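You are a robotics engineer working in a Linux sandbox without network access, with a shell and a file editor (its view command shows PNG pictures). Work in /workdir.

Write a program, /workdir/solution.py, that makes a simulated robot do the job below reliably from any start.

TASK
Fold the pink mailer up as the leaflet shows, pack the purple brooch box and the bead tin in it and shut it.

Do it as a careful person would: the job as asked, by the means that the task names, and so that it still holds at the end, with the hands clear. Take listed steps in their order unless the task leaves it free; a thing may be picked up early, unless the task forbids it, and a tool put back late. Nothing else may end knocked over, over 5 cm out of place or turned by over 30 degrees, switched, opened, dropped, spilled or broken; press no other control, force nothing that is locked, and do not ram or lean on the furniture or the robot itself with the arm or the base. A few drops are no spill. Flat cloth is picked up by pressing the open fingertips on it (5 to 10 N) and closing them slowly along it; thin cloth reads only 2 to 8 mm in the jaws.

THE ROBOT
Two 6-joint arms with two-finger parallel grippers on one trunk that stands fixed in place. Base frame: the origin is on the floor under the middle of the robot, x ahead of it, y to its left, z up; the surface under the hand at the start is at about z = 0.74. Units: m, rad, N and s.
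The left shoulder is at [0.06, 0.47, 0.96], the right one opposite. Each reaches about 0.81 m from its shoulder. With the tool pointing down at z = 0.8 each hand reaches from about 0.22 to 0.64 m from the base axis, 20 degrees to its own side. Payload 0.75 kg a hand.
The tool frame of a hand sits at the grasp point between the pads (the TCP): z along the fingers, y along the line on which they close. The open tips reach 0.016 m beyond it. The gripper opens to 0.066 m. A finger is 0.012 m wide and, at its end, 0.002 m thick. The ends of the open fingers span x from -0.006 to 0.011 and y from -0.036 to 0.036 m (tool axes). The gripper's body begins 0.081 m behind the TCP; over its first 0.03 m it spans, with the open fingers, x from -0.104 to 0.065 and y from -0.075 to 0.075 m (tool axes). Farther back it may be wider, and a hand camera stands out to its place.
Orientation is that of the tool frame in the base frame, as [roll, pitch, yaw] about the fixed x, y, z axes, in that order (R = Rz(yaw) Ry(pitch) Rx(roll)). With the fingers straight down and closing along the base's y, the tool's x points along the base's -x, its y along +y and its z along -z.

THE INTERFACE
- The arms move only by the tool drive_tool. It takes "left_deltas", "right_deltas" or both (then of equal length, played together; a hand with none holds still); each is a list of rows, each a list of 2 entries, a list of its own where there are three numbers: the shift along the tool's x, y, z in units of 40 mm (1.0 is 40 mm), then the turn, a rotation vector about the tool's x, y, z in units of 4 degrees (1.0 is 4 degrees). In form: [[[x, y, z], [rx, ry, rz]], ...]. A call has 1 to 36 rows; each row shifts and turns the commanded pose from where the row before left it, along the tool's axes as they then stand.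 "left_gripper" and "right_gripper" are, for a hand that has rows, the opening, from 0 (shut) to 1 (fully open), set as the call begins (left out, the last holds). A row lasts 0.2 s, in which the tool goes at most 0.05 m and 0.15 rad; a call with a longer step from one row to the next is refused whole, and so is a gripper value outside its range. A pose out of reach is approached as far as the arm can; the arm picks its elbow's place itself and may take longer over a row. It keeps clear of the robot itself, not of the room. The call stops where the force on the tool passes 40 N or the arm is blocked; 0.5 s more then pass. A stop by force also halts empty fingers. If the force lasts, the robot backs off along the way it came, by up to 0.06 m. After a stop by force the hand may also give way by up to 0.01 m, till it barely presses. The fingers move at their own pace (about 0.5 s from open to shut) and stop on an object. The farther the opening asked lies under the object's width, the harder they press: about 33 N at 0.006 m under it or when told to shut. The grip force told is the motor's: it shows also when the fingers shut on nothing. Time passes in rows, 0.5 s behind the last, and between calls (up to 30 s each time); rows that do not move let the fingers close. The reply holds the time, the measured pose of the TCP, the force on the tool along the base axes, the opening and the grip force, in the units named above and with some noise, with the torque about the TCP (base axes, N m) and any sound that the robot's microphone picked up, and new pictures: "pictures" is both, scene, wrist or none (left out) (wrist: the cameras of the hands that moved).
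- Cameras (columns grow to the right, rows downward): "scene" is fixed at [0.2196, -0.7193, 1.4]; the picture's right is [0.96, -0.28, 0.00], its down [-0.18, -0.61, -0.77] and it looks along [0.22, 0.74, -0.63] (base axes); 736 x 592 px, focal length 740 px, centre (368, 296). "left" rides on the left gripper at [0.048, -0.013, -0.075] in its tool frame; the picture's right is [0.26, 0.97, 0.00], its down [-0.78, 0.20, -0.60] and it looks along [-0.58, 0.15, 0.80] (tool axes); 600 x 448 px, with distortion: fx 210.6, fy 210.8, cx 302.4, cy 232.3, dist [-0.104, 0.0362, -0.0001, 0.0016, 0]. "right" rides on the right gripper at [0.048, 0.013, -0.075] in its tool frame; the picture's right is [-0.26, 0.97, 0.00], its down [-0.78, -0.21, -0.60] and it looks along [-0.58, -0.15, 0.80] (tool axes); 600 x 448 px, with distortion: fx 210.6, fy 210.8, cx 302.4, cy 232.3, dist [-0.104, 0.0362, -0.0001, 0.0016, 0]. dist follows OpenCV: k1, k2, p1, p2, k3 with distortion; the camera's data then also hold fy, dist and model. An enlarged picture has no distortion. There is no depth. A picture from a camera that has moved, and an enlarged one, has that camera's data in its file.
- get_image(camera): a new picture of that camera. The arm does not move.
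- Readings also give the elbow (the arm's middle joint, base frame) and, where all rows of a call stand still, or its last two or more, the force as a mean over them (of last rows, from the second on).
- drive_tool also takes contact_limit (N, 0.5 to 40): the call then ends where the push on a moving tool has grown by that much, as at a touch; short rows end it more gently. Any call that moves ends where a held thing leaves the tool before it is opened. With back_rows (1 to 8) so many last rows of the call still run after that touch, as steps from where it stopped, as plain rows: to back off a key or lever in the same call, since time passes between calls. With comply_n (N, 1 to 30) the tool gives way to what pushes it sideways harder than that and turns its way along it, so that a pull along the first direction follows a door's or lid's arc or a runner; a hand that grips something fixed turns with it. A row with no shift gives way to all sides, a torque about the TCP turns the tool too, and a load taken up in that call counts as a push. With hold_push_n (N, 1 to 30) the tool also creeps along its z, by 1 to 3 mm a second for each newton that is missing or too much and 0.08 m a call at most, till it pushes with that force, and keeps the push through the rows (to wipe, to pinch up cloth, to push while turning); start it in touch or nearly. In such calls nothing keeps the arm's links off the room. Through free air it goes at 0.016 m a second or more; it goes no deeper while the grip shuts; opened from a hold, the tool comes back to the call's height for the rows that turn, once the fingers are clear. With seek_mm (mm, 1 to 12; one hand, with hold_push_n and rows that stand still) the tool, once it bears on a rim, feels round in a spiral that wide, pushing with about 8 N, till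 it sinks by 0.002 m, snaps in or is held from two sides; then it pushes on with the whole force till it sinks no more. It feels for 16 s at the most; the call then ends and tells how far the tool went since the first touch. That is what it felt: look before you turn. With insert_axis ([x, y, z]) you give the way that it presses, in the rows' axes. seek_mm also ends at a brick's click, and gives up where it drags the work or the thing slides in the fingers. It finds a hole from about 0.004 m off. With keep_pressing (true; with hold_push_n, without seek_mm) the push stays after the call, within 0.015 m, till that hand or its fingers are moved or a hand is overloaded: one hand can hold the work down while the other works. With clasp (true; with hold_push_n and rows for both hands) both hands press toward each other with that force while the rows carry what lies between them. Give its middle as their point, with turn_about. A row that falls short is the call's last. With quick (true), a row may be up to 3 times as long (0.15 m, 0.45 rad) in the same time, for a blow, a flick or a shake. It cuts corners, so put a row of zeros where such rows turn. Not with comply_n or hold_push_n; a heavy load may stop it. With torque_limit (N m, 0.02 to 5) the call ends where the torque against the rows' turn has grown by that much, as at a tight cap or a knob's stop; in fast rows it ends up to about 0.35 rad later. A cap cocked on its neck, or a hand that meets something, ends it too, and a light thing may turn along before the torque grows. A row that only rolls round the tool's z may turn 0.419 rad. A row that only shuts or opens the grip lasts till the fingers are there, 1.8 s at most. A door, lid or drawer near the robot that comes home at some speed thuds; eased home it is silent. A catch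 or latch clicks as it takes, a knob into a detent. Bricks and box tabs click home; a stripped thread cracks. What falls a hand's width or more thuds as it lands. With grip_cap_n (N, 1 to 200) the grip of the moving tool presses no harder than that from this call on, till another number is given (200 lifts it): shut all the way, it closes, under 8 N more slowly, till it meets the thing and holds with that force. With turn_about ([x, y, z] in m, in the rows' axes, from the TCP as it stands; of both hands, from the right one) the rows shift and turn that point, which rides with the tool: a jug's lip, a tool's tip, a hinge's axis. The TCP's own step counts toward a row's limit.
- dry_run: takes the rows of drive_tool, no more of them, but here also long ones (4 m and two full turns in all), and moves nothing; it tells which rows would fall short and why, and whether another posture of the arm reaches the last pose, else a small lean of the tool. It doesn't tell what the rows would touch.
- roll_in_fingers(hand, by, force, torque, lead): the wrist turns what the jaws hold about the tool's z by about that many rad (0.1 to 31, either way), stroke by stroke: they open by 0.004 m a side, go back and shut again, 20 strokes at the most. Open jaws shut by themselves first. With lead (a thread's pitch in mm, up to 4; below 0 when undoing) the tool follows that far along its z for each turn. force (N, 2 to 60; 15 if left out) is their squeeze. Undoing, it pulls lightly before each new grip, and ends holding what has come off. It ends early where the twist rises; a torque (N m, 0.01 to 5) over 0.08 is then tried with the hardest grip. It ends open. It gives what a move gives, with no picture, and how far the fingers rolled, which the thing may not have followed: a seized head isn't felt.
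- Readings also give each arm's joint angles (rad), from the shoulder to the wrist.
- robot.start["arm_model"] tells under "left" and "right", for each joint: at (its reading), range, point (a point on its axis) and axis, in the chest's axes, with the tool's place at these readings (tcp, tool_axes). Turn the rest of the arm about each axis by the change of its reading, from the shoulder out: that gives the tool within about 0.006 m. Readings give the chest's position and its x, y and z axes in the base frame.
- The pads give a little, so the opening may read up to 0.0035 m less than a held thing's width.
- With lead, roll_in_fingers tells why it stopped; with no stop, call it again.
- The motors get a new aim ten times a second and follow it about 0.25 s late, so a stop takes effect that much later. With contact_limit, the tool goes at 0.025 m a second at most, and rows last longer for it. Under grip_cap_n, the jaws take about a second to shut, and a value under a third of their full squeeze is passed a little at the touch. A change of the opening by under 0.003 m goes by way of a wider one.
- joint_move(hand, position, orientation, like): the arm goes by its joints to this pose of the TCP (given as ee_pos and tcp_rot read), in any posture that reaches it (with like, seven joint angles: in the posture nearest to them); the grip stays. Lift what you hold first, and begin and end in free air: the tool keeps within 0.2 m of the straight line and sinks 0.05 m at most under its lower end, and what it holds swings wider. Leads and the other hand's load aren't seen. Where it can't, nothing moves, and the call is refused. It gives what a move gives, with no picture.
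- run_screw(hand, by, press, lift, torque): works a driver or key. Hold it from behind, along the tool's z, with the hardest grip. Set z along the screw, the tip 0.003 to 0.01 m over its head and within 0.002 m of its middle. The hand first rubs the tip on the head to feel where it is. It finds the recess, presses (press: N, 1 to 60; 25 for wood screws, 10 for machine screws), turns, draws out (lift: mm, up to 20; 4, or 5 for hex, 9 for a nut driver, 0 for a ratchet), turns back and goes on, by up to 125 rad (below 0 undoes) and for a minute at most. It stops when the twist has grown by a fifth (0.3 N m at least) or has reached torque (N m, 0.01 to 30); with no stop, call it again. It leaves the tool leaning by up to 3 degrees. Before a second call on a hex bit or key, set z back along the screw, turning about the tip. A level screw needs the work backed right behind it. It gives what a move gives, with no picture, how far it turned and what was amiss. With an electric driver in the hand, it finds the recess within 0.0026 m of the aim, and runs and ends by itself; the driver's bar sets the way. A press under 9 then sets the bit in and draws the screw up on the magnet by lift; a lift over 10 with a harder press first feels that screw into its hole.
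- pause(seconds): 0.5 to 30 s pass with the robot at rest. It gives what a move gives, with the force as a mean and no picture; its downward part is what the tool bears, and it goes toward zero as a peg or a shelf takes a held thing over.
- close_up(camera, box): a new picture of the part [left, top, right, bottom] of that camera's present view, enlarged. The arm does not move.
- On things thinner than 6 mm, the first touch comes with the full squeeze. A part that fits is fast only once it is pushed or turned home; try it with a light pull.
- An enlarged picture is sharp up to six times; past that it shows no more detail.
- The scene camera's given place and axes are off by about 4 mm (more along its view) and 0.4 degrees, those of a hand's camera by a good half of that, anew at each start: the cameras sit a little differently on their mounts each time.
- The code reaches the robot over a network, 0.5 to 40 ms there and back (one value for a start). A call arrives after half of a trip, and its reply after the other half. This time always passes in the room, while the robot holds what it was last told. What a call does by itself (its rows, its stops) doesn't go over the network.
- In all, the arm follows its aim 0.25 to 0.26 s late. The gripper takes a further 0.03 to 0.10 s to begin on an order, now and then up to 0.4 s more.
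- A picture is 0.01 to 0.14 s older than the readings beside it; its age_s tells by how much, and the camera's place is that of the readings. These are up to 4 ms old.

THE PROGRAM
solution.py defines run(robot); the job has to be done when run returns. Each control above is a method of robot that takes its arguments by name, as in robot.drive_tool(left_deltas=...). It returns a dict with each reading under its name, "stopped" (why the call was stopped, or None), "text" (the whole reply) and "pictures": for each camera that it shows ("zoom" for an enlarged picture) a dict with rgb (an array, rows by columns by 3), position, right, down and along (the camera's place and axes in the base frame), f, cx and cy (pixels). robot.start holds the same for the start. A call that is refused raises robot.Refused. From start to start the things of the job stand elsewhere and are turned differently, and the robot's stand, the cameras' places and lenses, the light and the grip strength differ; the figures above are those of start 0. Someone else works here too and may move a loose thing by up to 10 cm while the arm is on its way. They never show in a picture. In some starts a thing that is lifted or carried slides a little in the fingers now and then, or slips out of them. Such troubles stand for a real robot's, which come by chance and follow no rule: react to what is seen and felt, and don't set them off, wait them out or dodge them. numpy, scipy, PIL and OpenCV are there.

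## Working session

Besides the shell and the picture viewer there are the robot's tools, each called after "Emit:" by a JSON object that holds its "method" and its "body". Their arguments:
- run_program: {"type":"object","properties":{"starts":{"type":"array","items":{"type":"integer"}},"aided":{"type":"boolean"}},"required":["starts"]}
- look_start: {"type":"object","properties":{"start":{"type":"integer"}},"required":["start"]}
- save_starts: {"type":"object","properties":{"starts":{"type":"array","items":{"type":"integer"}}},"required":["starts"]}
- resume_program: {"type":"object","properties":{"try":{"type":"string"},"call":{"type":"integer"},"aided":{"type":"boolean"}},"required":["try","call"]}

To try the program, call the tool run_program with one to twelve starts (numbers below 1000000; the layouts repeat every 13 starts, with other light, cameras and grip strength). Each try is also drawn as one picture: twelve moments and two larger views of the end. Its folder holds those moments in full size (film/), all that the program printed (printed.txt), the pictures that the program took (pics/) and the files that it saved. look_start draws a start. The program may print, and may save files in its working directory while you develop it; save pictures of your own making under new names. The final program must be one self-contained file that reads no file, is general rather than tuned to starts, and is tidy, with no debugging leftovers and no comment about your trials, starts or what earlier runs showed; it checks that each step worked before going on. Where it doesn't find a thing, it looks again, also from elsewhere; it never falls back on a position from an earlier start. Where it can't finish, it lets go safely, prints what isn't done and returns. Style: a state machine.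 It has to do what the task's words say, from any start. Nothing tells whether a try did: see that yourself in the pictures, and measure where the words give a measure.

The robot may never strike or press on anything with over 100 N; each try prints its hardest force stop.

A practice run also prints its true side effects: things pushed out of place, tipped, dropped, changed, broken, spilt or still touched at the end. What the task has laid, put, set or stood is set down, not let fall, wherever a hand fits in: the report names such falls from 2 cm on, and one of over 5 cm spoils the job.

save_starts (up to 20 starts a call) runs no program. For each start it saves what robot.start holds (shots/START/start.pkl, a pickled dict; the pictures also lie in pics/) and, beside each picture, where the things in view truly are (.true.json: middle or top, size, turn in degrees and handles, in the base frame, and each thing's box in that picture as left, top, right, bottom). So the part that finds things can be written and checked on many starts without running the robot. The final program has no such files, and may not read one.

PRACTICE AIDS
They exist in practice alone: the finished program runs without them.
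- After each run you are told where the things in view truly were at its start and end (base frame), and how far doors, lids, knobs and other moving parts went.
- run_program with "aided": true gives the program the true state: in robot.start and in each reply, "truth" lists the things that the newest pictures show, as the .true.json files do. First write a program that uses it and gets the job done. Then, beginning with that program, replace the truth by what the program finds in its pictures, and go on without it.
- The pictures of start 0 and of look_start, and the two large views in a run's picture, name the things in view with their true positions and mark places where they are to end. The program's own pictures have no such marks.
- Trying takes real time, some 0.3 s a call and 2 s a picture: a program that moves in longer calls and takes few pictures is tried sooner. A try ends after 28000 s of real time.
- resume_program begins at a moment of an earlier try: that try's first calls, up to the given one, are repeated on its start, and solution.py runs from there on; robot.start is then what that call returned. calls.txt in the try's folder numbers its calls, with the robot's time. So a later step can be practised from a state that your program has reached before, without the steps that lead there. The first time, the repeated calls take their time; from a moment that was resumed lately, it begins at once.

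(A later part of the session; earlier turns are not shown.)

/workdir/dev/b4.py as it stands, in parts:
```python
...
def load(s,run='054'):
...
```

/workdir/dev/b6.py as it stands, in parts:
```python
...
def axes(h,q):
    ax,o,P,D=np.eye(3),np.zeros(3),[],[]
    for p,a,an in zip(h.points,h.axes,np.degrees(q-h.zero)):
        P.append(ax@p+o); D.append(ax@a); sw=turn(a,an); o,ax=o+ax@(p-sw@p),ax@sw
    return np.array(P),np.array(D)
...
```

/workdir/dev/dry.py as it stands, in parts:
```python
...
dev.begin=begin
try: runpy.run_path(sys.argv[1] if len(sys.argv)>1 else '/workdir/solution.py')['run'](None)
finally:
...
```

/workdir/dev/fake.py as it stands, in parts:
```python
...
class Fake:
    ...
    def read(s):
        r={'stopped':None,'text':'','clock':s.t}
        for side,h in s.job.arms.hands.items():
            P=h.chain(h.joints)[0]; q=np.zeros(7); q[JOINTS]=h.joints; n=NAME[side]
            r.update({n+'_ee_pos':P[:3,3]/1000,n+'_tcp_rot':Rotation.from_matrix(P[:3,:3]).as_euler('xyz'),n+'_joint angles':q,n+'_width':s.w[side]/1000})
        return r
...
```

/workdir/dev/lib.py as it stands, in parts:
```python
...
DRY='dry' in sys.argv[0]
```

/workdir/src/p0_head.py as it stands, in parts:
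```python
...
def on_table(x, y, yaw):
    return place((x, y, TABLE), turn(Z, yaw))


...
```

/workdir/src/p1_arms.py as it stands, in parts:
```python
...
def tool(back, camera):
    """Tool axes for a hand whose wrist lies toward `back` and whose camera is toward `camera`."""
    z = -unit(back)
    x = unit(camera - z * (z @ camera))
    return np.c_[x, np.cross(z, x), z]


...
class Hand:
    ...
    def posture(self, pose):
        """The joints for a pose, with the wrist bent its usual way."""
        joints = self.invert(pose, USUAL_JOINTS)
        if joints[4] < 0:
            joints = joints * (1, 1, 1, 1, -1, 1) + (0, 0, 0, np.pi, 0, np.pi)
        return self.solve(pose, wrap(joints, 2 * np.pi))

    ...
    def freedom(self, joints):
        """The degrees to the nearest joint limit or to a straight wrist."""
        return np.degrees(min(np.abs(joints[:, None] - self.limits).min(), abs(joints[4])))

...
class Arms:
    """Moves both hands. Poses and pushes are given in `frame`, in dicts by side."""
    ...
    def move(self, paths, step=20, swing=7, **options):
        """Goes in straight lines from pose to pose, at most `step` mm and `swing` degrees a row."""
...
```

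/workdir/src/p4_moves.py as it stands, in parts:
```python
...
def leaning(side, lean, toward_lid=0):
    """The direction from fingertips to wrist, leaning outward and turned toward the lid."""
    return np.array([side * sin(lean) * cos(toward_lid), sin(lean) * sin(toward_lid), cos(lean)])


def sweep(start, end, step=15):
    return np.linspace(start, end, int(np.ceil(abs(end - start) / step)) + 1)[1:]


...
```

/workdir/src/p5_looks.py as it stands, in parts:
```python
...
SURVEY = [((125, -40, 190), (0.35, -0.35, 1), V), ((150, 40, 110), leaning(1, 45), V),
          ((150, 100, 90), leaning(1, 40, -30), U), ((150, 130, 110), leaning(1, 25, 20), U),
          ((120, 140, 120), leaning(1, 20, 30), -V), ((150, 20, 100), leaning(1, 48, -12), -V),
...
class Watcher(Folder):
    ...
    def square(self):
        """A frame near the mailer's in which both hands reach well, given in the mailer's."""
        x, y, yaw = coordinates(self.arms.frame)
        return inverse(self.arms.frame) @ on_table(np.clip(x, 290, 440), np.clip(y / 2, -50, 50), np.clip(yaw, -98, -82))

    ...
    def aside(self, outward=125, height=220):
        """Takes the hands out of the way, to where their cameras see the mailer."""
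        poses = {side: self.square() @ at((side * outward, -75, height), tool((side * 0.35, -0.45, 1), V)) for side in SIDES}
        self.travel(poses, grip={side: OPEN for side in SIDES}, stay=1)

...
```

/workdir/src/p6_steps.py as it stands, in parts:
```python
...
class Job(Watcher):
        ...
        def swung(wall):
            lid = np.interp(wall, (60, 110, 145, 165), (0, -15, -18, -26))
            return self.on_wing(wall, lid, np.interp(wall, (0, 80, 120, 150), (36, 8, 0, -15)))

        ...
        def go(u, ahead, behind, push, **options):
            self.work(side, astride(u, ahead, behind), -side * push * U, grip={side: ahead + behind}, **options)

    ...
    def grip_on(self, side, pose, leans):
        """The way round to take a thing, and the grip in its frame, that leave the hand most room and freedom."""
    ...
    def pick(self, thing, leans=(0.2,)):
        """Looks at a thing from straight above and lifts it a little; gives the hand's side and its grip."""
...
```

```bash
cd /workdir && cat src/p6_steps.py
```

```text
# ---------------------------------------------------------------- the steps of the job

EAR_IN = 66
HOVER = 110
SLOTS = {"brooch box": (-29, -4), "bead tin": (33, -4)}


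def gripping(lean):
    """A grip across a thing whose length lies along y, the wrist leaning toward its near end."""
    return at((0, -30 * lean, 6), tool((0, -lean, 1), V))


class Job(Watcher):

    def __init__(self, robot):
        super().__init__(robot)
        self.load = None
        self.set_in = set()

    def slide_to(self, x, force=4):
        """Drags the mailer under both hands till it lies square, so far ahead of the robot."""
        arms, goal = self.arms, on_table(x, 0, -90)
        spots = [(190, 0), (190, 45)] + [(135, 90), (120, 198)] * (self.angles["back"] < 10)
        for side in SIDES:
            mirrored_spots = [(side * u, v) for u, v in spots]
            spot = max(mirrored_spots, key=lambda spot: min(268, apply(arms.frame, (*spot, 0))[0]))
            self.hold(side, spot, leaning(side, 8, 20), force)
        start, held = arms.frame, {side: arms.wanted(side) for side in SIDES}
        paths = {side: [inverse(start) @ blend(start, goal, share) @ held[side] for share in sweep(0, 1, 0.25)]
                 for side in SIDES}
        push = {side: force * (0.55 * unit(paths[side][-1][:3, 3] - held[side][:3, 3]) - Z) for side in SIDES}
        arms.move(paths, step=7, swing=2, push=push, stay=1)
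        arms.frame = goal
        self.note('slid')
        self.rise(*SIDES)

    def take_wing(self):
        """Gets the jaws round the lid's left wing."""
        arms, root, length = self.arms, np.array([-WING_ROOT, 198, 0]), WING_TIP - WING_ROOT
        shape = self.angles["back"], self.angles["lid"], self.angles["wing", LEFT]
        if shape[0] > 20:
            self.travel({LEFT: self.on_wing(*shape, 95)}, grip={LEFT: 44})
            arms.move({LEFT: self.on_wing(*shape)})
            arms.move({LEFT: self.on_wing(*shape)}, grip={LEFT: 0}, stay=3)
        else:
            self.hold(RIGHT, (60, 198), leaning(RIGHT, 35))
            if shape[2] < 16:
                self.pry(LEFT, root, -U, length, -V, 40)
                self.rise(LEFT, height=60)
            on_arc = self.scoop(LEFT, root, -U, length, tool(leaning(LEFT, 48), V))
            arms.move({LEFT: [on_arc(15), on_arc(30)]}, step=6, push={LEFT: NO_PUSH})
            self.angles["wing", LEFT] = 34
            arms.move({LEFT: self.on_wing(0, 0, 36, 30)}, grip={LEFT: 26})
            arms.move({LEFT: self.on_wing(0, 0, 36)}, grip={LEFT: 0}, stay=3)
            self.rise(RIGHT, height=30)
        self.note('gripped')
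        if not 1.1 < arms.width(LEFT) < 5:
            raise Trouble("the wing is not between the jaws")

    @staticmethod
    def on_wing(wall, lid, wing, depth=18):
        pose = folded({"back": wall, "lid": lid, ("wing", LEFT): wing})["wing", LEFT]
        return pose @ at((-WING_ROOT - depth, 198, CARD / 2), tool((-cos(10), sin(10), 0), V))

    def crease_back(self, top=158):
        """Swings the lid over by its wing and presses the back wall so far that it stands upright when let go."""
        arms = self.arms

        def swung(wall):
            lid = np.interp(wall, (60, 110, 145, 165), (0, -15, -18, -26))
            return self.on_wing(wall, lid, np.interp(wall, (0, 80, 120, 150), (36, 8, 0, -15)))

        def on_wall(wall):
            return at(apply(folded({"back": wall})["back"], (30, HALF_DEPTH + 50, 0)), tool(leaning(RIGHT, 18, 25), Z))

        def swing(start, end, push):
            for wall in sweep(start, end, 10) if DRY else ():
                self.angles.update({"back": wall, "lid": np.interp(wall, (60, 110, 145, 165), (0, -15, -18, -26)), ("wing", LEFT): np.interp(wall, (0, 80, 120, 150), (36, 8, 0, -15))})
                arms.move({LEFT: swung(wall)}, step=40, swing=12)
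            if not DRY:
                arms.move({LEFT: [swung(wall) for wall in sweep(start, end, 10)]}, step=12, push={LEFT: push})

        self.hold(RIGHT, (-10, -42), leaning(RIGHT, 24, 0), entry=(0, 0, 25))
        swing(min(self.angles["back"], 59), 60, -2 * V + Z)
        swing(60, 108, -3 * V - Z)
        arms.move({LEFT: swung(110)}, push={LEFT: -3 * V - 5 * Z}, stay=2)
        self.rise(RIGHT, height=12)
        self.note('free')
        self.shift(RIGHT, (220, -15, 90))
        swing(110, 148, -2 * V - 5 * Z)
        self.note('over')
        arms.move({RIGHT: [place((170, 15, 70)) @ on_wall(130), place((0, 8, 25)) @ on_wall(130)]}, step=30)
        arms.move({RIGHT: [on_wall(140), on_wall(150), on_wall(top)], LEFT: [swung(148), swung(150), swung(top)]}, step=8,
                  push={RIGHT: -5 * Z, LEFT: -2 * Z})
        self.note('top')
        self.insist(RIGHT, [V, Z], 7)
        self.note('top')
        arms.move({RIGHT: place((0, 8, 25)) @ on_wall(130), LEFT: swung(148)}, push={RIGHT: NO_PUSH, LEFT: -2 * V - 3 * Z})
        self.shift(RIGHT, (190, 10, 45), step=30)
        swing(148, 95, NO_PUSH)
        arms.move({LEFT: swung(95)}, grip={LEFT: 40}, stay=2)
        arms.move({LEFT: self.on_wing(95, -10, 5, 85)})
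        arms.move({LEFT: at((-190, 30, 190), tool(leaning(LEFT, 45), V))}, step=30)
        self.angles.update({"back": 88, "lid": 0, ("wing", LEFT): 5})

    def raise_back(self):
        self.take_wing()
        self.crease_back()

    def crease_front(self, top=149):
        arms, length = self.arms, 60.3
        root = np.array([36, -HALF_DEPTH, 0])
        self.hold(RIGHT, (86, 14), leaning(RIGHT, 42, 0), entry=(45, -20, 50))
        if self.angles["front"] < 16:
            self.pry(LEFT, root, -V, length, -U, 40)
        on_arc = self.scoop(LEFT, root, -V, length, tool(leaning(LEFT, 33, -62), -U), depth=10)
        self.note('under')
        self.work(LEFT, [on_arc(angle) for angle in sweep(0, 60, 10)], 2 * Z + 2 * V, step=7)
        self.note('60')
        self.work(LEFT, [on_arc(angle) for angle in sweep(60, 110)], 4.5 * V, step=8)
        self.note('110')
        self.work(LEFT, [on_arc(angle) for angle in sweep(110, top, 10)], 3 * V - 5 * Z, step=8)
        self.note('top')
        self.insist(LEFT, [Z], 7)
        self.note('top')
        self.work(LEFT, [on_arc(angle) for angle in sweep(top, 70)], NO_PUSH, step=10)
        self.angles["front"] = 88
        self.rise(LEFT, height=90)
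        self.let_go(RIGHT, (45, -20, 45))

    def fold_ear(self, side, end, top=142):
        """Pushes an ear of the front (end -1) or back wall round its upright crease."""
        arms, name = self.arms, ("front ear" if end < 0 else "back ear", side)
        wall = self.angles["front" if end < 0 else "back"]
        height = 15
        hinge = np.array([side * EAR_ROOT, end * (HALF_DEPTH + height / np.tan(np.radians(wall))), height])

        axes = tool(leaning(side, 52, -17), -V) if end > 0 else tool(leaning(side, 35), Z)

        def behind(angle, radius=43, off=5):
            way = side * cos(angle) * U - end * sin(angle) * V
            return at(hinge + radius * way + off * (side * sin(angle) * U + end * cos(angle) * V), axes)

        first = self.angles[name]
        start = behind(first, off=26)
        self.travel({side: place(65 * Z + 55 * side * U) @ start}, grip={side: 0})
        arms.move({side: start})
        arms.move({side: [behind(angle) for angle in sweep(first, top)]}, step=10)
        self.note('top')
        arms.wait(4)
        arms.move({side: [behind(angle) for angle in sweep(top, 55, 30)]}, step=14)
        self.angles[name] = 80
        self.shift(side, (side * 70, 0, 65))

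    def fold_ears(self, side):
        self.hold(-side, (-side * 20, -20), leaning(-side, 21))
        for end, name in (1, "back ear"), (-1, "front ear"):
            if self.angles[name, side] < EAR_IN:
                self.fold_ear(side, end)
        self.rise(-side)

    @staticmethod
    def on_flap(side, outer, roll, panel, reach, v=-33):
        """A point on the outside of a side flap, `reach` from its pair of top creases."""
        top = np.interp(roll, (0, 80, 180), (0, 60, 90))
        pose = folded({("outer", side): outer, ("top", side): top, ("inner", side): roll - top})[panel, side]
        return apply(pose, (side * (INNER_ROOT + reach if panel == "inner" else TOP_ROOT - reach), v, 0))

    def raise_flap(self, side):
        """Brings a side flap up and over with one finger, so that it stays standing."""
        arms, way = self.arms, side * U
        root, length = np.array([side * HALF_WIDTH, -4, 0]), INNER_TIP - HALF_WIDTH
        axes = tool(leaning(side, 48) - 0.2 * V, -V)
        tip = finger(axes, way)
        if apply(folded(self.angles)["inner", side], (side * INNER_TIP, 0, 0))[2] < 16:
            self.pry(side, root + 64.4 * way, way, length - 64.4, -V, 55)
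        self.scoop(side, root, way, length - 4, axes)
        shapes = (5, 20), (16, 22), (30, 28), (45, 42), (58, 60), (68, 78)
        path = [at(self.on_flap(side, *shape, "inner", 46, -4), axes, tip) for shape in shapes]
        self.work(side, path, -way, step=10)
        arms.wait(4)
        self.work(side, [place(12 * Z) @ path[-1], place(125 * way + 35 * Z) @ path[-1]], NO_PUSH)
        self.angles.update(flap(side, 42, 60))

    def roll_flap(self, side):
        """Pinches the flap over the ears till its tabs are home."""
        arms, way = self.arms, side * U
        axes = tool(leaning(side, 56) - 0.2 * V, -V)
        tip = finger(axes, Z)
        self.travel({side: at((side * 195, -33, 103), axes, tip)}, grip={side: OPEN})
        shapes = (46, 31), (60, 38), (72, 46), (82, 55)
        self.work(side, [at(self.on_flap(side, *shape, "inner", 51), axes, tip) for shape in shapes], -way, step=10)
        for roll, depth, reach, down in ((68, 22, 47, 2), (82, 22, 39, 2), (95, 20, 30, 2), (108, 18, 23, 2),
                                         (120, 17, 19, 2), (134, 19, 21, 5), (148, 24, 25, 5)):
            outer, inner = self.on_flap(side, 89, roll, "outer", depth), self.on_flap(side, 89, roll, "inner", reach)
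            pose = at((outer + inner) / 2, tool(side * unit(np.cross(V, inner - outer)) - 0.2 * V, -V))
            self.work(side, pose, -way - down * Z, step=8, grip={side: min(OPEN, np.linalg.norm(inner - outer) - 1)})

        def pinch(width, lean, down, opening, **options):
            pose = at((side * (99.7 - width / 2), -33, 26), tool(leaning(side, lean) - 0.2 * V, -V))
            self.work(side, pose, -down * Z, step=5, swing=3, grip={side: opening}, **options)

        pinch(21, 0, 4, 21)
        pinch(10, 8, 0, 5, stay=2)
        pinch(10, -5, 8, 7, stay=2)
        pinch(10, 0, 0, 26, stay=1)
        self.rise(side, height=85)
        self.angles.update({("outer", side): 90, ("top", side): 80, ("inner", side): 100,
                            ("back ear", side): 90, ("front ear", side): 90})

    def seat_flap(self, side):
        """Presses on top of a rolled side wall."""
        arms, spot = self.arms, (side * 92, -12)
        axes = tool(Z + 0.1 * side * U - 0.25 * V, -V)
        arms.move({side: at((*spot, 85), axes)}, grip={side: 0}, stay=2)
        level = self.land(side, spot, axes, 66)
        for force in 8, 14:
            arms.move({side: at((*spot, level - 1), axes)}, push={side: -force * Z}, stay=3)
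        self.note(f'seated {level:.1f}')
        self.rise(side, height=90)

    def fold_side(self, side):
        self.hold(-side, (-side * 24, -18), leaning(-side, 21))
        if self.angles["outer", side] < 30:
            self.raise_flap(side)
            self.note('raised')
        self.roll_flap(side)
        self.seat_flap(side)
        self.let_go(-side, (-side * 10, 0, 85))

    def carry_to(self, x):
        """Moves the mailer by a finished side wall till it stands square, so far ahead of the robot."""
        arms, goal, side = self.arms, on_table(x, 0, -90), RIGHT if self.locked(RIGHT) else LEFT
        pose = at((side * 95, -22, 44), tool(Z - 0.3 * V, -V))
        self.travel({side: place(50 * Z - 15 * V) @ pose}, grip={side: 40})
        arms.move({side: pose})
        arms.move({side: pose}, grip={side: 0}, stay=3)
        arms.move({side: inverse(arms.frame) @ goal @ pose}, step=8, swing=3, stay=1)
        arms.frame = goal
        arms.move({side: pose}, grip={side: 40}, stay=2)
        self.shift(side, 50 * Z - 15 * V)

    def on_panel(self, name, changes, spot, back, camera):
        """A pose with the fingers in a panel's plane; spot and directions are those of the flat blank."""
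        return folded({**self.angles, **changes})[name] @ at((*spot, CARD / 2), tool((*back, 0), np.r_[camera, 0]))

    def bend_wings(self, top=85, lean=32):
        """Takes both wings between the jaws and turns them forward."""
        arms = self.arms

        def held(side, angle, out=0):
            back = np.array([side * sin(lean), cos(lean)])
            return self.on_panel(("wing", side), {("wing", side): angle}, (side * 121, 200) + out * back, back, (side, 0))

        first = {side: self.angles["wing", side] for side in SIDES}
        self.travel({side: held(side, first[side], 60) for side in SIDES}, grip={side: 44 for side in SIDES})
        arms.move({side: held(side, first[side]) for side in SIDES})
        arms.move({side: held(side, first[side]) for side in SIDES}, grip={side: 0 for side in SIDES}, stay=3)
        arms.move({side: [held(side, angle) for angle in np.linspace(first[side], top, 7)] for side in SIDES}, swing=5)
        arms.wait(4)
        arms.move({side: [held(side, angle) for angle in sweep(top, 50)] for side in SIDES})
        self.angles.update({("wing", side): 45 for side in SIDES})
        arms.move({side: held(side, 50) for side in SIDES}, grip={side: 30 for side in SIDES}, stay=2)
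        arms.move({side: held(side, 50, 55) for side in SIDES})

    def crease_wing(self, side):
        """Pinches a wing toward the lid, one finger behind the lid, so that it stays square."""
        lid, axes = folded(self.angles)["lid"], tool((side * sin(58), cos(58), 0), V)

        def astride(u, ahead, behind):
            return lid @ at((side * u, 196, CARD / 2 + (ahead - behind) / 2), axes)

        def go(u, ahead, behind, push, **options):
            self.work(side, astride(u, ahead, behind), -side * push * U, grip={side: ahead + behind}, **options)

        self.hold(-side, (-side * 22, -12), unit((-side * 0.08, -0.2, 1)), camera=V, entry=(0, -17, 85))
        self.travel({side: astride(165, 28, 16)}, grip={side: 44})
        go(112, 28, 16, 0, step=12)
        go(88, 34, 10, 2.5, step=6)
        go(68, 31, 3, 3, step=6)
        go(54, 15, 2, 1.5, step=4, stay=2)
        self.note('pinched')
        self.arms.wait(3)
        go(68, 32, 10, 0, step=6)
        go(150, 32, 14, 0)
        self.angles["wing", side] = 88
        self.let_go(-side, (0, -20, 80))

    def hold_rim(self, side, force=14):
        """Pins the mailer by the top of a finished side wall, clear of the lid's way."""
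        self.hold(side, (side * 94.5, -22), leaning(side, 48), force, entry=(side * 25, 0, 35), level=66, camera=-V)

    def bend_tuck(self, side=RIGHT, top=92, lean=24):
        """Takes the tuck flap between the jaws and turns it forward."""
        arms, back = self.arms, np.array([side * sin(lean), cos(lean)])

        def held(angle, out=0):
            return self.on_panel("tuck", {"tuck": angle}, (side * 36, 274) + out * back, back, (side, 0))

        first = self.angles["tuck"]
        self.hold_rim(-side)
        self.travel({side: place(side * 85 * U) @ held(first, 10)}, grip={side: 44})
        arms.move({side: held(first)})
        arms.move({side: held(first)}, grip={side: 0}, stay=3)
        arms.move({side: [held(angle) for angle in sweep(first, top)]}, swing=5)
        arms.wait(3)
        arms.move({side: [held(angle) for angle in sweep(top, 52)]})
        self.angles["tuck"] = 50
        arms.move({side: held(52)}, grip={side: 30}, stay=2)
        arms.move({side: held(52, 55)})
        self.let_go(-side, (-side * 30, 0, 30))

    def grip_on(self, side, pose, leans):
        """The way round to take a thing, and the grip in its frame, that leave the hand most room and freedom."""
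        hand, obstacles = self.arms.hands[side], cKDTree(self.card())

        def merit(choice):
            try:
                postures = [hand.posture(place(height * Z) @ choice[0] @ choice[1]) for height in (25, HOVER)]
            except Trouble:
                return -np.inf
            return min(hand.room(postures[0], obstacles), *map(hand.freedom, postures)) - 20 * abs(choice[1][1, 2] - 0.2)

        return max(((pose @ place(axes=turn(Z, flip)), gripping(lean)) for lean in leans for flip in (0, 180)), key=merit)

    def pick(self, thing, leans=(0.2,)):
        """Looks at a thing from straight above and lifts it a little; gives the hand's side and its grip."""
        arms, pose = self.arms, self.find(thing)
        for _ in range(4):
            side = RIGHT if pose[1, 3] < 0 else LEFT
            expected, grip = self.grip_on(side, pose, leans)
            self.travel({side: place(HOVER * Z) @ inverse(arms.frame) @ expected @ grip}, grip={side: OPEN}, stay=1)
            above = self.views = [self.view(self.cameras[side])]
            middle = self.find(thing)[:2, 3]
            pose, score = search_thing(self.views, thing, middle - 8, middle + 8, 1)
            pose = min(pose, pose @ place(axes=turn(Z, 180)), key=lambda pose: gap(pose, expected)[1])
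            self.note(f'hover {thing} {score:.2f}', pose)
            if self.views is above and max(gap(pose, expected)) < 14:
                break
        else:
            raise Trouble(f"the {thing} does not stay where it is seen")
        held = inverse(arms.frame) @ pose @ grip
        arms.move({side: [place(35 * Z) @ held, held]}, step=15, stay=1)
        arms.move({side: held}, grip={side: 0}, stay=4)
        self.check_load(side, thing)
        self.load = side
        self.shift(side, 14 * Z, step=7)
        return side, grip

    def check_load(self, side, thing):
        if abs(self.arms.width(side) - THINGS[thing][0] + 2) > 5:
            raise Slip(f"the {thing} is not square between the jaws")

    def set_down(self, side, pose):
        """Lowers what a hand holds the last few millimetres and opens the jaws a little."""
        arms = self.arms
        arms.move({side: place(-Z) @ pose}, step=4, push={side: -3 * Z}, stay=1)
        arms.move({side: place(-Z) @ pose}, grip={side: min(OPEN, arms.width(side) + 10)}, push={side: NO_PUSH}, stay=3)
        self.load = None

    def park(self, thing):
        """Sets a thing down beside the room that the folding needs."""
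        side, grip = self.pick(thing, (0.2, 0.4, 0, -0.2))
        card, hand = cKDTree(self.card()), self.arms.hands[side]
        spot = max(((400, -side * y, TABLE) for y in (395, 440, 490)), key=lambda spot: min(card.query(spot)[0], 105))
        start, end = self.arms.wanted(side), inverse(self.arms.frame) @ place(spot, turn(Z, 90)) @ grip
        track = hand.between(hand.joints, hand.posture(self.arms.frame @ place(14 * Z) @ end))
        poses = [inverse(self.arms.frame) @ hand.pose(joints) for joints in track]
        self.arms.move({side: [place((start[2, 3] - pose[2, 3]) * Z) @ pose for pose in poses]}, step=25)
        self.check_load(side, thing)
        self.set_down(side, end)
        self.rise(side, height=70)

    def pack(self, thing):
        arms = self.arms
        side, grip = self.pick(thing)
        end = place((*SLOTS[thing], CARD)) @ grip
        self.rise(side, height=45)
        self.travel({side: place((side * 150 - end[0, 3], -70, 90)) @ end})
        self.check_load(side, thing)
        arms.move({side: [place((0, -25, 85)) @ end, place((0, -6, 50)) @ end, place(8 * Z) @ end]}, step=18)
        self.check_load(side, thing)
        self.set_down(side, end)
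        self.note('set')
        arms.move({side: [place((0, -6, 50)) @ end, place((0, -30, 95)) @ end]})
        self.set_in.add(thing)

    def shut_lid(self, side=RIGHT):
        """Pinches the corner of lid and tuck flap, leads the flap in behind the front wall and presses the lid down."""
        arms = self.arms

        def contacts(rise, tuck, back):
            self.angles.update({"back": back, "lid": 180 - back - rise, "tuck": tuck})
            poses = folded(self.angles)
            return apply(poses["lid"], (side * 20, TUCK_ROOT - 35, 0)), apply(poses["tuck"], (side * 20, TUCK_ROOT + 36, 0))

        def pinching(rise, tuck, back=87):
            on_lid, on_tuck = contacts(rise, tuck, back)
            outward, lean = unit(np.cross(U, on_lid - on_tuck)), np.interp(rise, (35, 80), (10, 54))
            axes = tool(outward * cos(lean) + side * U * sin(lean), side * U)
            return at((on_lid + on_tuck) / 2, axes), min(OPEN, np.linalg.norm(on_lid - on_tuck)), outward

        def pressing(rise, tilt):
            axes = turn(U, tilt) @ tool(leaning(side, 10), side * U)
            return at(contacts(rise, 90, 87)[0], axes, finger(axes, V, width))

        rise = 180 - self.angles["back"] - self.angles["lid"]
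        self.hold_rim(-side)
        pose, width, outward = pinching(rise, self.angles["tuck"], self.angles["back"])
        self.travel({side: place(18 * outward + 110 * side * U) @ pose}, grip={side: OPEN})
        arms.move({side: [place(14 * outward + 15 * side * U) @ pose, place(4 * outward) @ pose]}, step=14)
        for stage in (min(rise, 82), 58), (70, 66), (58, 76), (47, 87), (38, 97), (32, 105), (26, 105), (20, 100):
            pose, width, outward = pinching(*stage)
            self.work(side, pose, -2.5 * outward, step=8, swing=5, grip={side: width})
            self.note(f'{stage[0]:.0f}')
        self.work(side, [pressing(17, 20), pressing(14, -8)], -3 * Z, step=6, swing=5)
        self.note('turned')
        self.work(side, pressing(0, -8), -7 * Z, step=5, stay=2)
        self.note('down')
        arms.wait(8)
        self.rise(side, height=130)
        self.note('free')
        self.let_go(-side, (-side * 30, 0, 60))
```

```bash
cd /workdir && cat src/p7_machine.py dev/dev.py dev/lib.py
```

```text
# ---------------------------------------------------------------- the state machine

class State(Enum):
    SURVEY = "find the blank"
    LOOK = "see how the mailer stands"
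    CLEAR = "move the things clear of the blank"
    SLIDE = "slide the mailer into reach"
    BACK_WALL = "raise the back wall"
    FRONT_WALL = "raise the front wall"
    EARS = "fold the ears in"
    SIDE_WALL = "roll the side walls over the ears"
    CARRY = "set the mailer straight"
    WINGS = "bend the lid's wings"
    WING = "crease the lid's wings"
    TUCK = "bend the tuck flap"
    PACK = "pack the brooch box and the bead tin"
    SHUT = "shut the lid"
    DONE = "done"


class Machine(Job):
    """Each state does one step; then the mailer is looked at, and what is seen decides the next state."""

    TRIES = 5

    def __init__(self, robot):
        super().__init__(robot)
        self.tries = Counter()
        self.seen = set()

    def misplaced(self, x, *leeway):
        return np.any(np.abs(np.subtract(coordinates(self.arms.frame), (x, 0, -90))) > leeway)

    def in_the_way(self, thing):
        if thing not in self.seen:
            self.find(thing)
            self.seen.add(thing)
        pose, score = search_thing(self.views, thing, (190, -520), (600, 640), 3)
        x, y, _ = coordinates(pose)
        return score > 0.42 and (abs(y) < 335 or x < 290 or cKDTree(self.card()).query(pose[:3, 3])[0] < 70)

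    def packed(self, thing):
        middle = self.arms.frame[:2, 3]
        pose, score = search_thing(self.views, thing, middle - 70, middle + 70, 2, CARD)
        inside = np.all(np.abs(apply(inverse(self.arms.frame), pose[:3, 3])[:2]) < (70, 40))
        self.note(f'packed {thing} {apply(inverse(self.arms.frame), pose[:3, 3]).round()} {score:.2f}', False)
        return thing in self.set_in and inside and score > 0.3

    def next_state(self):
        """The first step that is still to be done, with what it is to be done to."""
        angles, loose = self.angles, [side for side in SIDES if not self.locked(side)]
        if loose:
            for thing in THINGS:
                if self.in_the_way(thing):
                    return State.CLEAR, thing
        if len(loose) == 2:
            if angles["back"] < 72:
                return (State.SLIDE, 298) if self.misplaced(298, 14, 25, 6) else (State.BACK_WALL,)
            if angles["front"] < 70:
                return (State.SLIDE, 425) if self.misplaced(420, 20, 25, 6) else (State.FRONT_WALL,)
        if loose and self.misplaced(420, 45, 50, 16):
            if len(loose) == 1:
                return State.CARRY, 420
            if max(angles["outer", side] for side in SIDES) < 15:
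                return State.SLIDE, 425
        for side in loose:
            if min(angles["back ear", side], angles["front ear", side]) < EAR_IN and angles["outer", side] < 30:
                return State.EARS, side
        for side in loose:
            return State.SIDE_WALL, side
        if angles["lid"] > 84 and len(self.set_in) == len(THINGS):
            return State.DONE,
        if self.misplaced(380, 25, 30, 9):
            return State.CARRY, 380
        if min(angles["wing", side] for side in SIDES) < 30:
            return State.WINGS,
        for side in SIDES:
            if angles["wing", side] < 80:
                return State.WING, side
        if angles["tuck"] < 38:
            return State.TUCK,
        for thing in THINGS:
            if not self.packed(thing):
                return State.PACK, thing
        return State.SHUT,

    def release(self):
        """Sets down what is carried, lets go of the card and draws both hands back."""
        arms = self.arms
        if self.load and arms.width(self.load) > 30:
            self.set_down(self.load, place((8 - self.tip(self.load)[2]) * Z) @ arms.wanted(self.load))
        self.load = None
        for side in sorted(SIDES, key=lambda side: arms.hands[side].push[2], reverse=True):
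            opening = min(OPEN, arms.width(side) + 25) if arms.width(side) > 1 else 0
            for back in 0, 45, 45:
                try:
                    arms.move({side: arms.wanted(side) @ place(-back * Z)}, grip={side: opening}, push={side: NO_PUSH}, stay=1)
                except Trouble as trouble:
                    print(f"While drawing back: {trouble}.")

    def act(self, state, *what):
        """Carries out one state and gives the next."""
        if state is State.LOOK:
            self.look()
            return self.next_state()
        {State.SURVEY: self.survey, State.CLEAR: self.park, State.SLIDE: self.slide_to,
         State.BACK_WALL: self.raise_back, State.FRONT_WALL: self.crease_front, State.EARS: self.fold_ears,
         State.SIDE_WALL: self.fold_side, State.CARRY: self.carry_to, State.WINGS: self.bend_wings,
         State.WING: self.crease_wing, State.TUCK: self.bend_tuck, State.PACK: self.pack,
         State.SHUT: self.shut_lid}[state](*what)
        return State.LOOK,

    def run(self, step=(State.SURVEY,)):
        while step[0] is not State.DONE:
            self.entered(step)
            state = step[0]
            self.tries[step] += 1
            if self.tries[step] > self.TRIES:
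                raise Trouble(f"I could not {state.value}")
            try:
                step = self.act(*step)
                self.tries[State.LOOK,] = 0
            except Trouble as trouble:
                print(f"Trying to {state.value}: {trouble}.")
                self.release()
                step = step if state is State.SURVEY else (State.LOOK,)


def run(robot):
    machine = Machine(robot)
    try:
        machine.run()
        print("The mailer is folded, packed and shut.")
    except Trouble as trouble:
        machine.release()
        print(f"The job is not finished: {trouble}.")
from lib import *
import os,traceback
def short(n): return ''.join(w[0] for w in n.split()[2:])
KEY={'bw':'back','fw':'front','l':'lid','tf':'tuck'}
for s,c in((-1,'l'),(1,'r')):
    for k,n in(('lw','wing'),('be','back ear'),('fe','front ear'),('ow','outer'),('wt','top'),('iw','inner')): KEY[c+k]=(n,s)
RK={v:k for k,v in KEY.items()}
def out(o):
    with open('out.txt','a') as g: g.write(o.replace('. ',' ').replace('.]',']').replace('   ',' ').replace('  ',' ').replace('[ ','[')+'\n')
import builtins
_print=builtins.print
def _both(*a,**k): _print(*a,**k); out('!! '+' '.join(map(str,a))[:200])
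class Count:
    def __init__(s,robot,n): s.r=robot; s.n=n; s.start=robot.start; s.Refused=getattr(robot,'Refused',Exception); s.T={}; s.clock=robot.start.get('clock',0); s.shots=[]
    def __getattr__(s,k):
        def f(**kw):
            s.n+=1; r=getattr(s.r,k)(**kw)
            if 'clock' in r:
                s.clock=r['clock']; s.T={}; s.shots=[]
                with open('log.txt','a') as g: g.write(f"{s.n} {r['clock']:.0f}s "+' | '.join(f"{h[0]} p{(np.array(r[h+'_ee_pos'])*1000-(0,0,740)).round().astype(int)} F{np.array(r[h+'_contact_force']).round().astype(int)} q{np.degrees(np.array(r[h+'_joint angles'])[JOINTS]).round().astype(int)} w{r[h+'_width']*1000:.1f}" for h in('left','right')).replace('  ',' ').replace('  ',' ')+'\n')
            if r.get('pictures'):
                s.T.update({t['name']:t for t in r.get('truth',[])})
                for c,p in r['pictures'].items(): s.shots.append((kw.get('camera',c),{**p,'rgb':cv2.imencode('.webp',p['rgb'],[cv2.IMWRITE_WEBP_QUALITY,101])[1]}))
            if r.get('stopped'): out(f'[{s.n}] STOPPED '+r['stopped'][:90])
            for l in r['text'].split('\n'):
                if k in('drive_tool','pause') and not any(w in l for w in('stopped in','clock','_ee_pos','tcp_rot','force','torque:','width','joint','elbow','chest','truth','stops so far')) and l.strip(): out(f'   [{s.n}]>> '+l[:160])
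            return r
        return f
def true_angles(T,frame):
    A={short(n):t['now'] for n,t in T.items() if 'now' in t}
    v=frame[:3,1]; ax={short(k):np.array(t['axis']) for k,t in T.items() if 'axis' in t}
    def via(keys,sg):
        for k in keys:
            if k in ax:
                a=ax[k]*(-1 if k[0]=='r' else 1)*sg
                return np.degrees(np.arctan2(a[2],a@v*sg))
    for k,keys,sg in(('bw',('lbe','rbe'),1),('fw',('lfe','rfe'),-1)):
        if k not in A and via(keys,sg) is not None: A[k]=via(keys,sg)
    if 'l' not in A and 'bw' in A and via(('llw','rlw'),1) is not None: A['l']=wrap(via(('llw','rlw'),1)-A['bw'])
    return A
def tpose(t): return on_table(t['centre'][0]*1000,t['centre'][1]*1000,t['yaw'])
class Dev(Machine):
    cams=('scene','left'); D=np.eye(4); stop=None; notes=True
    def head(s,tag): return f'[{s.arms.robot.n} {s.arms.robot.clock:.0f}s] {tag}'
    def note(s,tag,what=None):
        rb=s.arms.robot; o=s.head(tag)
        if what is None and s.notes:
            ims=[]
            for c in s.cams:
                im=rb.get_image(camera=c)['pictures'][c]['rgb'][...,::-1].copy(); cv2.putText(im,f'{rb.n} {tag}',(5,22),0,0.7,(0,255,255),2); ims.append(cv2.resize(im,(600,448)))
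            cv2.imwrite(f's{rb.n:03d}.jpg',np.hstack(ims))
            m=rb.T.get('pink mailer')
            if m: o+=f" dM{np.round(coordinates(inverse(s.arms.frame)@s.D@tpose(m)))}"+(f" tilt{m['tilt']}" if m.get('tilt') else '')
            o+=''.join(f' {k}={v:.0f}' for k,v in sorted(true_angles(rb.T,s.arms.frame).items()) if abs(v-s.base.get(KEY[k],0))>3)
        if what is None:
            for side in SIDES:
                p=s.tip(side); w=apply(s.arms.wanted(side),TIP)
                if p[2]<150 or np.linalg.norm(p-w)>3: o+=f' |{NAME[side][0]} {p.round(0)} e{(p-w).round(1)} w{s.arms.width(side):.0f}'
        elif tag.startswith('survey'):
            m=rb.T.get('pink mailer')
            if m: s.D=s.arms.frame@inverse(tpose(m)); o=s.head('survey')+f" minshare {min(eval(tag[7:]))} D{np.subtract(coordinates(s.arms.frame),coordinates(tpose(m)))}"
            o+=' '.join(f' {np.degrees(h.offsets)}{h.shift}' for h in s.arms.hands.values())
        elif tag.startswith('hover'):
            t=rb.T.get('purple brooch box' if 'brooch' in tag else 'bead tin'); o+=f' {np.round(coordinates(what))}'
            if t: x,y,a=np.subtract(coordinates(inverse(s.D)@what),coordinates(tpose(t))); o+=f' err{np.array([x,y,wrap(a+90,180)])}'
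            pickle.dump(dict(shots=rb.shots,T=rb.T,cams=(s.scene,*s.cameras.values()),D=s.D),open(f'hover{rb.n:03d}.pkl','wb'))
        out('  '+o)
    def fitted(s,frame,angles,shares):
        rb=s.arms.robot; A=true_angles(rb.T,frame); m=rb.T.get('pink mailer')
        pickle.dump(dict(shots=rb.shots,T=rb.T,A=A,cams=(s.scene,*s.cameras.values()),D=s.D,frame=s.arms.frame,angles=s.angles,fit=(frame,angles)),open(f'look{rb.n:03d}.pkl','wb'))
        o=s.head('look')+f' {np.round(coordinates(frame))} q'+'/'.join(f'{100*q:.0f}' for q in shares)
        if m: o+=f" err{np.array(coordinates(inverse(frame)@s.D@tpose(m)))}"+(f" tilt{m['tilt']}" if m.get('tilt') else '')
        for n,v in angles.items():
            k=RK[n]; wrong=k in A and abs(A[k]-v)>5
            if wrong or abs(v-s.base.get(n,0))>4: o+=f' {k}={v:.0f}'+(f'({A[k]:.0f}!)' if wrong else '')
        s.base=dict(angles); out('  '+o)
    def entered(s,step):
        a=s.arms; rb=a.robot
        if step[0] is State.LOOK and s.left is not None:
            s.left-=1
        if step[0] is not State.LOOK:
            keep=a.reading,s.views; s.n=rb.n; a.robot=a.reading=None; w=s.whole_scene; w.votes=w.shade=w.rosiness=None; s.views=[]
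            pickle.dump(({k:v for k,v in s.__dict__.items() if k not in('stop','left')},step),open(f'st{s.n:03d}.pkl','wb')); a.robot=rb; a.reading,s.views=keep
            out(s.head(' '.join([step[0].name,*map(str,step[1:])])))
            if s.stop and s.stop(step) or s.left is not None and s.left<=0: raise KeyboardInterrupt
def go(robot,path=None,stop=None,steps=None,cls=Dev,first=None):
    builtins.print=_both
    if path:
        j=cls.__new__(cls); j.__dict__,step=pickle.load(open(path,'rb')); j.arms.robot=Count(robot,j.n); j.arms.reading=robot.start; step=first or step
    else: j=cls(Count(robot,0)); step=(State.SURVEY,); j.base={}
    j.stop=stop; j.left=steps
    try: j.run(step); out(j.head('DONE'))
    except KeyboardInterrupt: out('halted')
    except Trouble as t: print('GIVE UP',t); j.release()
    except Exception: out(traceback.format_exc()); raise
"""dev loader: executes the parts in one namespace"""
import glob,pickle,sys,time
for _f in sorted(glob.glob('/workdir/src/p*.py')):
    exec(compile(open(_f).read(),_f,'exec'))
np.set_printoptions(precision=1, suppress=True, linewidth=200)
DRY='dry' in sys.argv[0]
```

```bash
cd /workdir && ls dev && cat dev/b11.py | head -50; cat mont.py
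```

```text
__pycache__
a1.py
a2.py
a3.py
a4.py
a5.py
a6.py
a7.py
a8.py
arm.py
b1.py
b10.py
b11.py
b2.py
b3.py
b4.py
b5.py
b6.py
b7.py
b8.pkl
b8.py
b9.py
blank.py
c1.py
c10.py
c2.py
c3.py
c4.py
c5.py
c6.py
c7.py
c8.py
c9.py
cal11.pkl
cal11b.pkl
cal3.pkl
dev.py
dev_old.py
dry.py
fake.py
k1.py
kin.py
lib.py
st.py
view.py
from b4 import *
from dev import KEY
import os
np.set_printoptions(precision=1)
def cal11():
    if os.path.exists('cal11b.pkl'): return pickle.load(open('cal11b.pkl','rb'))
    st,log=pickle.load(open('/workdir/runs/004_start11/log.pkl','rb')); r=R(); r.start=st; a=Arms(r)
    cams=[Camera('scene',st)]+[Camera(h.name,st,h) for h in a.hands.values()]; Vs=[]
    for tag,_,x in log:
        for c in cams[1:]:
            if tag==c.name: c.hand.joints=c.hand.joints_read(x); Vs.append(View(c,x['pictures'][c.name]))
    Vs.append(View(cams[0],log[0][2]['pictures']['scene']))
    F0=on_table(304,0,-87.7); F,sh=calibrate(cams,Vs,F0); pickle.dump((cams,F@inverse(F0)),open('cal11b.pkl','wb')); return cal11()
if __name__=='__main__':
  cams,D=cal11(); print(xyz(D)); rng=np.random.default_rng(0)
  PARTS=['back','lid','front']+[(k,s) for k in('outer','back ear','front ear','wing') for s in SIDES]+['tuck']; last={n:0 for n in CREASES}; RK={v:k for k,v in KEY.items()}
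  for f in sorted(glob.glob('/workdir/runs/0[2-5]*/look*.pkl'))[int(sys.argv[1])::int(sys.argv[2])]:
    d=pickle.load(open(f,'rb')); Vs=[]
    for c in cams:
        if c.hand: c.hand.joints=c.hand.joints_read(d['reading'])
        Vs.append(View(c,d['pics'][c.name]))
    m=d['T'].get('pink mailer')
    if not m: continue
    F0=D@on_table(*np.array(m['centre'][:2])*1000,m['yaw']); A={KEY[k]:v for k,v in d['A'].items()}; t=time.time()
    G=d.get('angles',{**last,**A}); G={k:float(v) for k,v in G.items()}
    F=search_place(Vs,moved(F0,rng.normal(0,1,3)*(8,8,3)),G,20,8,8); F1=F
    F,B,sh=fit_mailer(Vs,F,G,PARTS)
    print(f[14:17],f[-7:-4],(xyz(F1)-xyz(F0)).round(),xyz(F)-xyz(F0),np.array(sh)*100//1,' '.join(f'{RK[k]}{A[k]:.0f}>{B[k]:.0f}' for k in A if abs(A[k]-B[k])>3.5),f'{time.time()-t:.0f}s')
import sys
from PIL import Image
out=sys.argv[1]; cols=int(sys.argv[2]); W=int(sys.argv[3]); fs=sys.argv[4:]
ims=[Image.open(f).convert('RGB') for f in fs]
ims=[i.resize((W,int(i.height*W/i.width)),Image.LANCZOS) for i in ims]
H=max(i.height for i in ims); rows=(len(ims)+cols-1)//cols
M=Image.new('RGB',(W*cols,H*rows))
for k,im in enumerate(ims): M.paste(im,((k%cols)*W,(k//cols)*H))
M.save(out)
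```

```bash
cd /workdir && cat > dev/d1.py <<'E'
from lib import *
st=pickle.load(open('/workdir/shots/0/start.pkl','rb'))
class R: start=st
a=Arms(R)
def fr(side,pose):
    h=a.hands[side]
    try: return round(h.freedom(h.posture(pose)))
    except Trouble as t: return -1
for outward,height in (125,220),(200,250),(150,290),(280,250),(380,250):
  for cam in 0,0.5,1,2:
    r=[fr(s,on_table(x,y,yaw)@at((s*outward,-75,height),tool((s*.35,-.45,1),V+cam*s*U))) for x in(290,440) for y in(-50,50) for yaw in(-98,-82) for s in SIDES]
    print(outward,height,cam,min(r))
for tip,back,cam in SURVEY+[((150,100,90),leaning(1,40,-10),U),((150,100,100),leaning(1,35,0),U),((150,90,90),leaning(1,45,10),U)]:
    r=[fr(s,on_table(x,y,-90)@at(np.multiply(tip,(s,1,1)),tool(np.multiply(back,(s,1,1)),cam*(s,1,1)))) for x in(290,340) for y in(-35,35) for s in SIDES]
    print(tip,min(r))
E
cd dev && python d1.py
```

```text
125 220 0 28
125 220 0.5 38
125 220 1 38
125 220 2 38
200 250 0 12
200 250 0.5 38
200 250 1 41
200 250 2 41
150 290 0 25
150 290 0.5 51
150 290 1 52
150 290 2 52
280 250 0 -1
280 250 0.5 18
280 250 1 34
280 250 2 34
380 250 0 -1
380 250 0.5 -1
380 250 1 8
380 250 2 24
(125, -40, 190) 36
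(150, 40, 110) 17
(150, 100, 90) 11
(150, 130, 110) 30
(120, 140, 120) 21
(150, 20, 100) 27
(130, 20, 130) 45
(160, 0, 120) 29
(270, -20, 190) 40
(150, 100, 90) 29
(150, 100, 100) 39
(150, 90, 90) 36
```

```bash
cd /workdir && python - <<'E'
import re
p='src/p5_looks.py'; s=open(p).read()
s=s.replace("leaning(1, 40, -30), U)","leaning(1, 40, -12), U)")
s=s.replace("""        poses = {side: self.square() @ at((side * outward, -75, height), tool((side * 0.35, -0.45, 1), V)) for side in SIDES}
""","""        axes = {side: tool((side * 0.35, -0.45, 1), V + side * (outward / 125 - 1) * U) for side in SIDES}
        poses = {side: self.square() @ at((side * outward, -75, height), axes[side]) for side in SIDES}
""")
open(p,'w').write(s)
p='src/p6_steps.py'; s=open(p).read()
s=s.replace("""            for wall in sweep(start, end, 10) if DRY else ():
                self.angles.update({"back": wall, "lid": np.interp(wall, (60, 110, 145, 165), (0, -15, -18, -26)), ("wing", LEFT): np.interp(wall, (0, 80, 120, 150), (36, 8, 0, -15))})
                arms.move({LEFT: swung(wall)}, step=40, swing=12)
            if not DRY:
                arms.move({LEFT: [swung(wall) for wall in sweep(start, end, 10)]}, step=12, push={LEFT: push})
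""","""            arms.move({LEFT: [swung(wall) for wall in sweep(start, end, 10)]}, step=12, push={LEFT: push})
""")
s=s.replace("def grip_on(self, side, pose, leans):","def grip_on(self, side, pose, leans=(0.2,)):")
s=s.replace("self.pick(thing, (0.2, 0.4, 0, -0.2))","self.pick(thing)")
open(p,'w').write(s)
E
cat > build.py <<'E'
import glob,re,sys
parts=[open(f).read().strip('\n') for f in sorted(glob.glob('/workdir/src/p*.py'))]
s='\n\n\n'.join(parts)+'\n'
s=re.sub(r'^ *self\.(note|fitted|entered)\(.*\n','',s,flags=re.M)
open(sys.argv[1] if len(sys.argv)>1 else '/workdir/solution.py','w').write(s)
compile(s,'solution','exec'); print(s.count('\n'),'lines; longest',max(map(len,s.split('\n'))))
E
cat > usedev.sh <<'E'
#!/bin/bash
# usage: usedev.sh 'args to go'
cat > /workdir/solution.py <<F
import sys
sys.path.insert(0,'/workdir/dev')
from dev import *
def run(robot):
    $2
    go(robot,$1)
F
E
chmod +x usedev.sh; python build.py /tmp/x.py; ./usedev.sh "stop=lambda s: s[0] is State.EARS"; cat solution.py
```

```text
1464 lines; longest 127
import sys
sys.path.insert(0,'/workdir/dev')
from dev import *
def run(robot):
    
    go(robot,stop=lambda s: s[0] is State.EARS)
```

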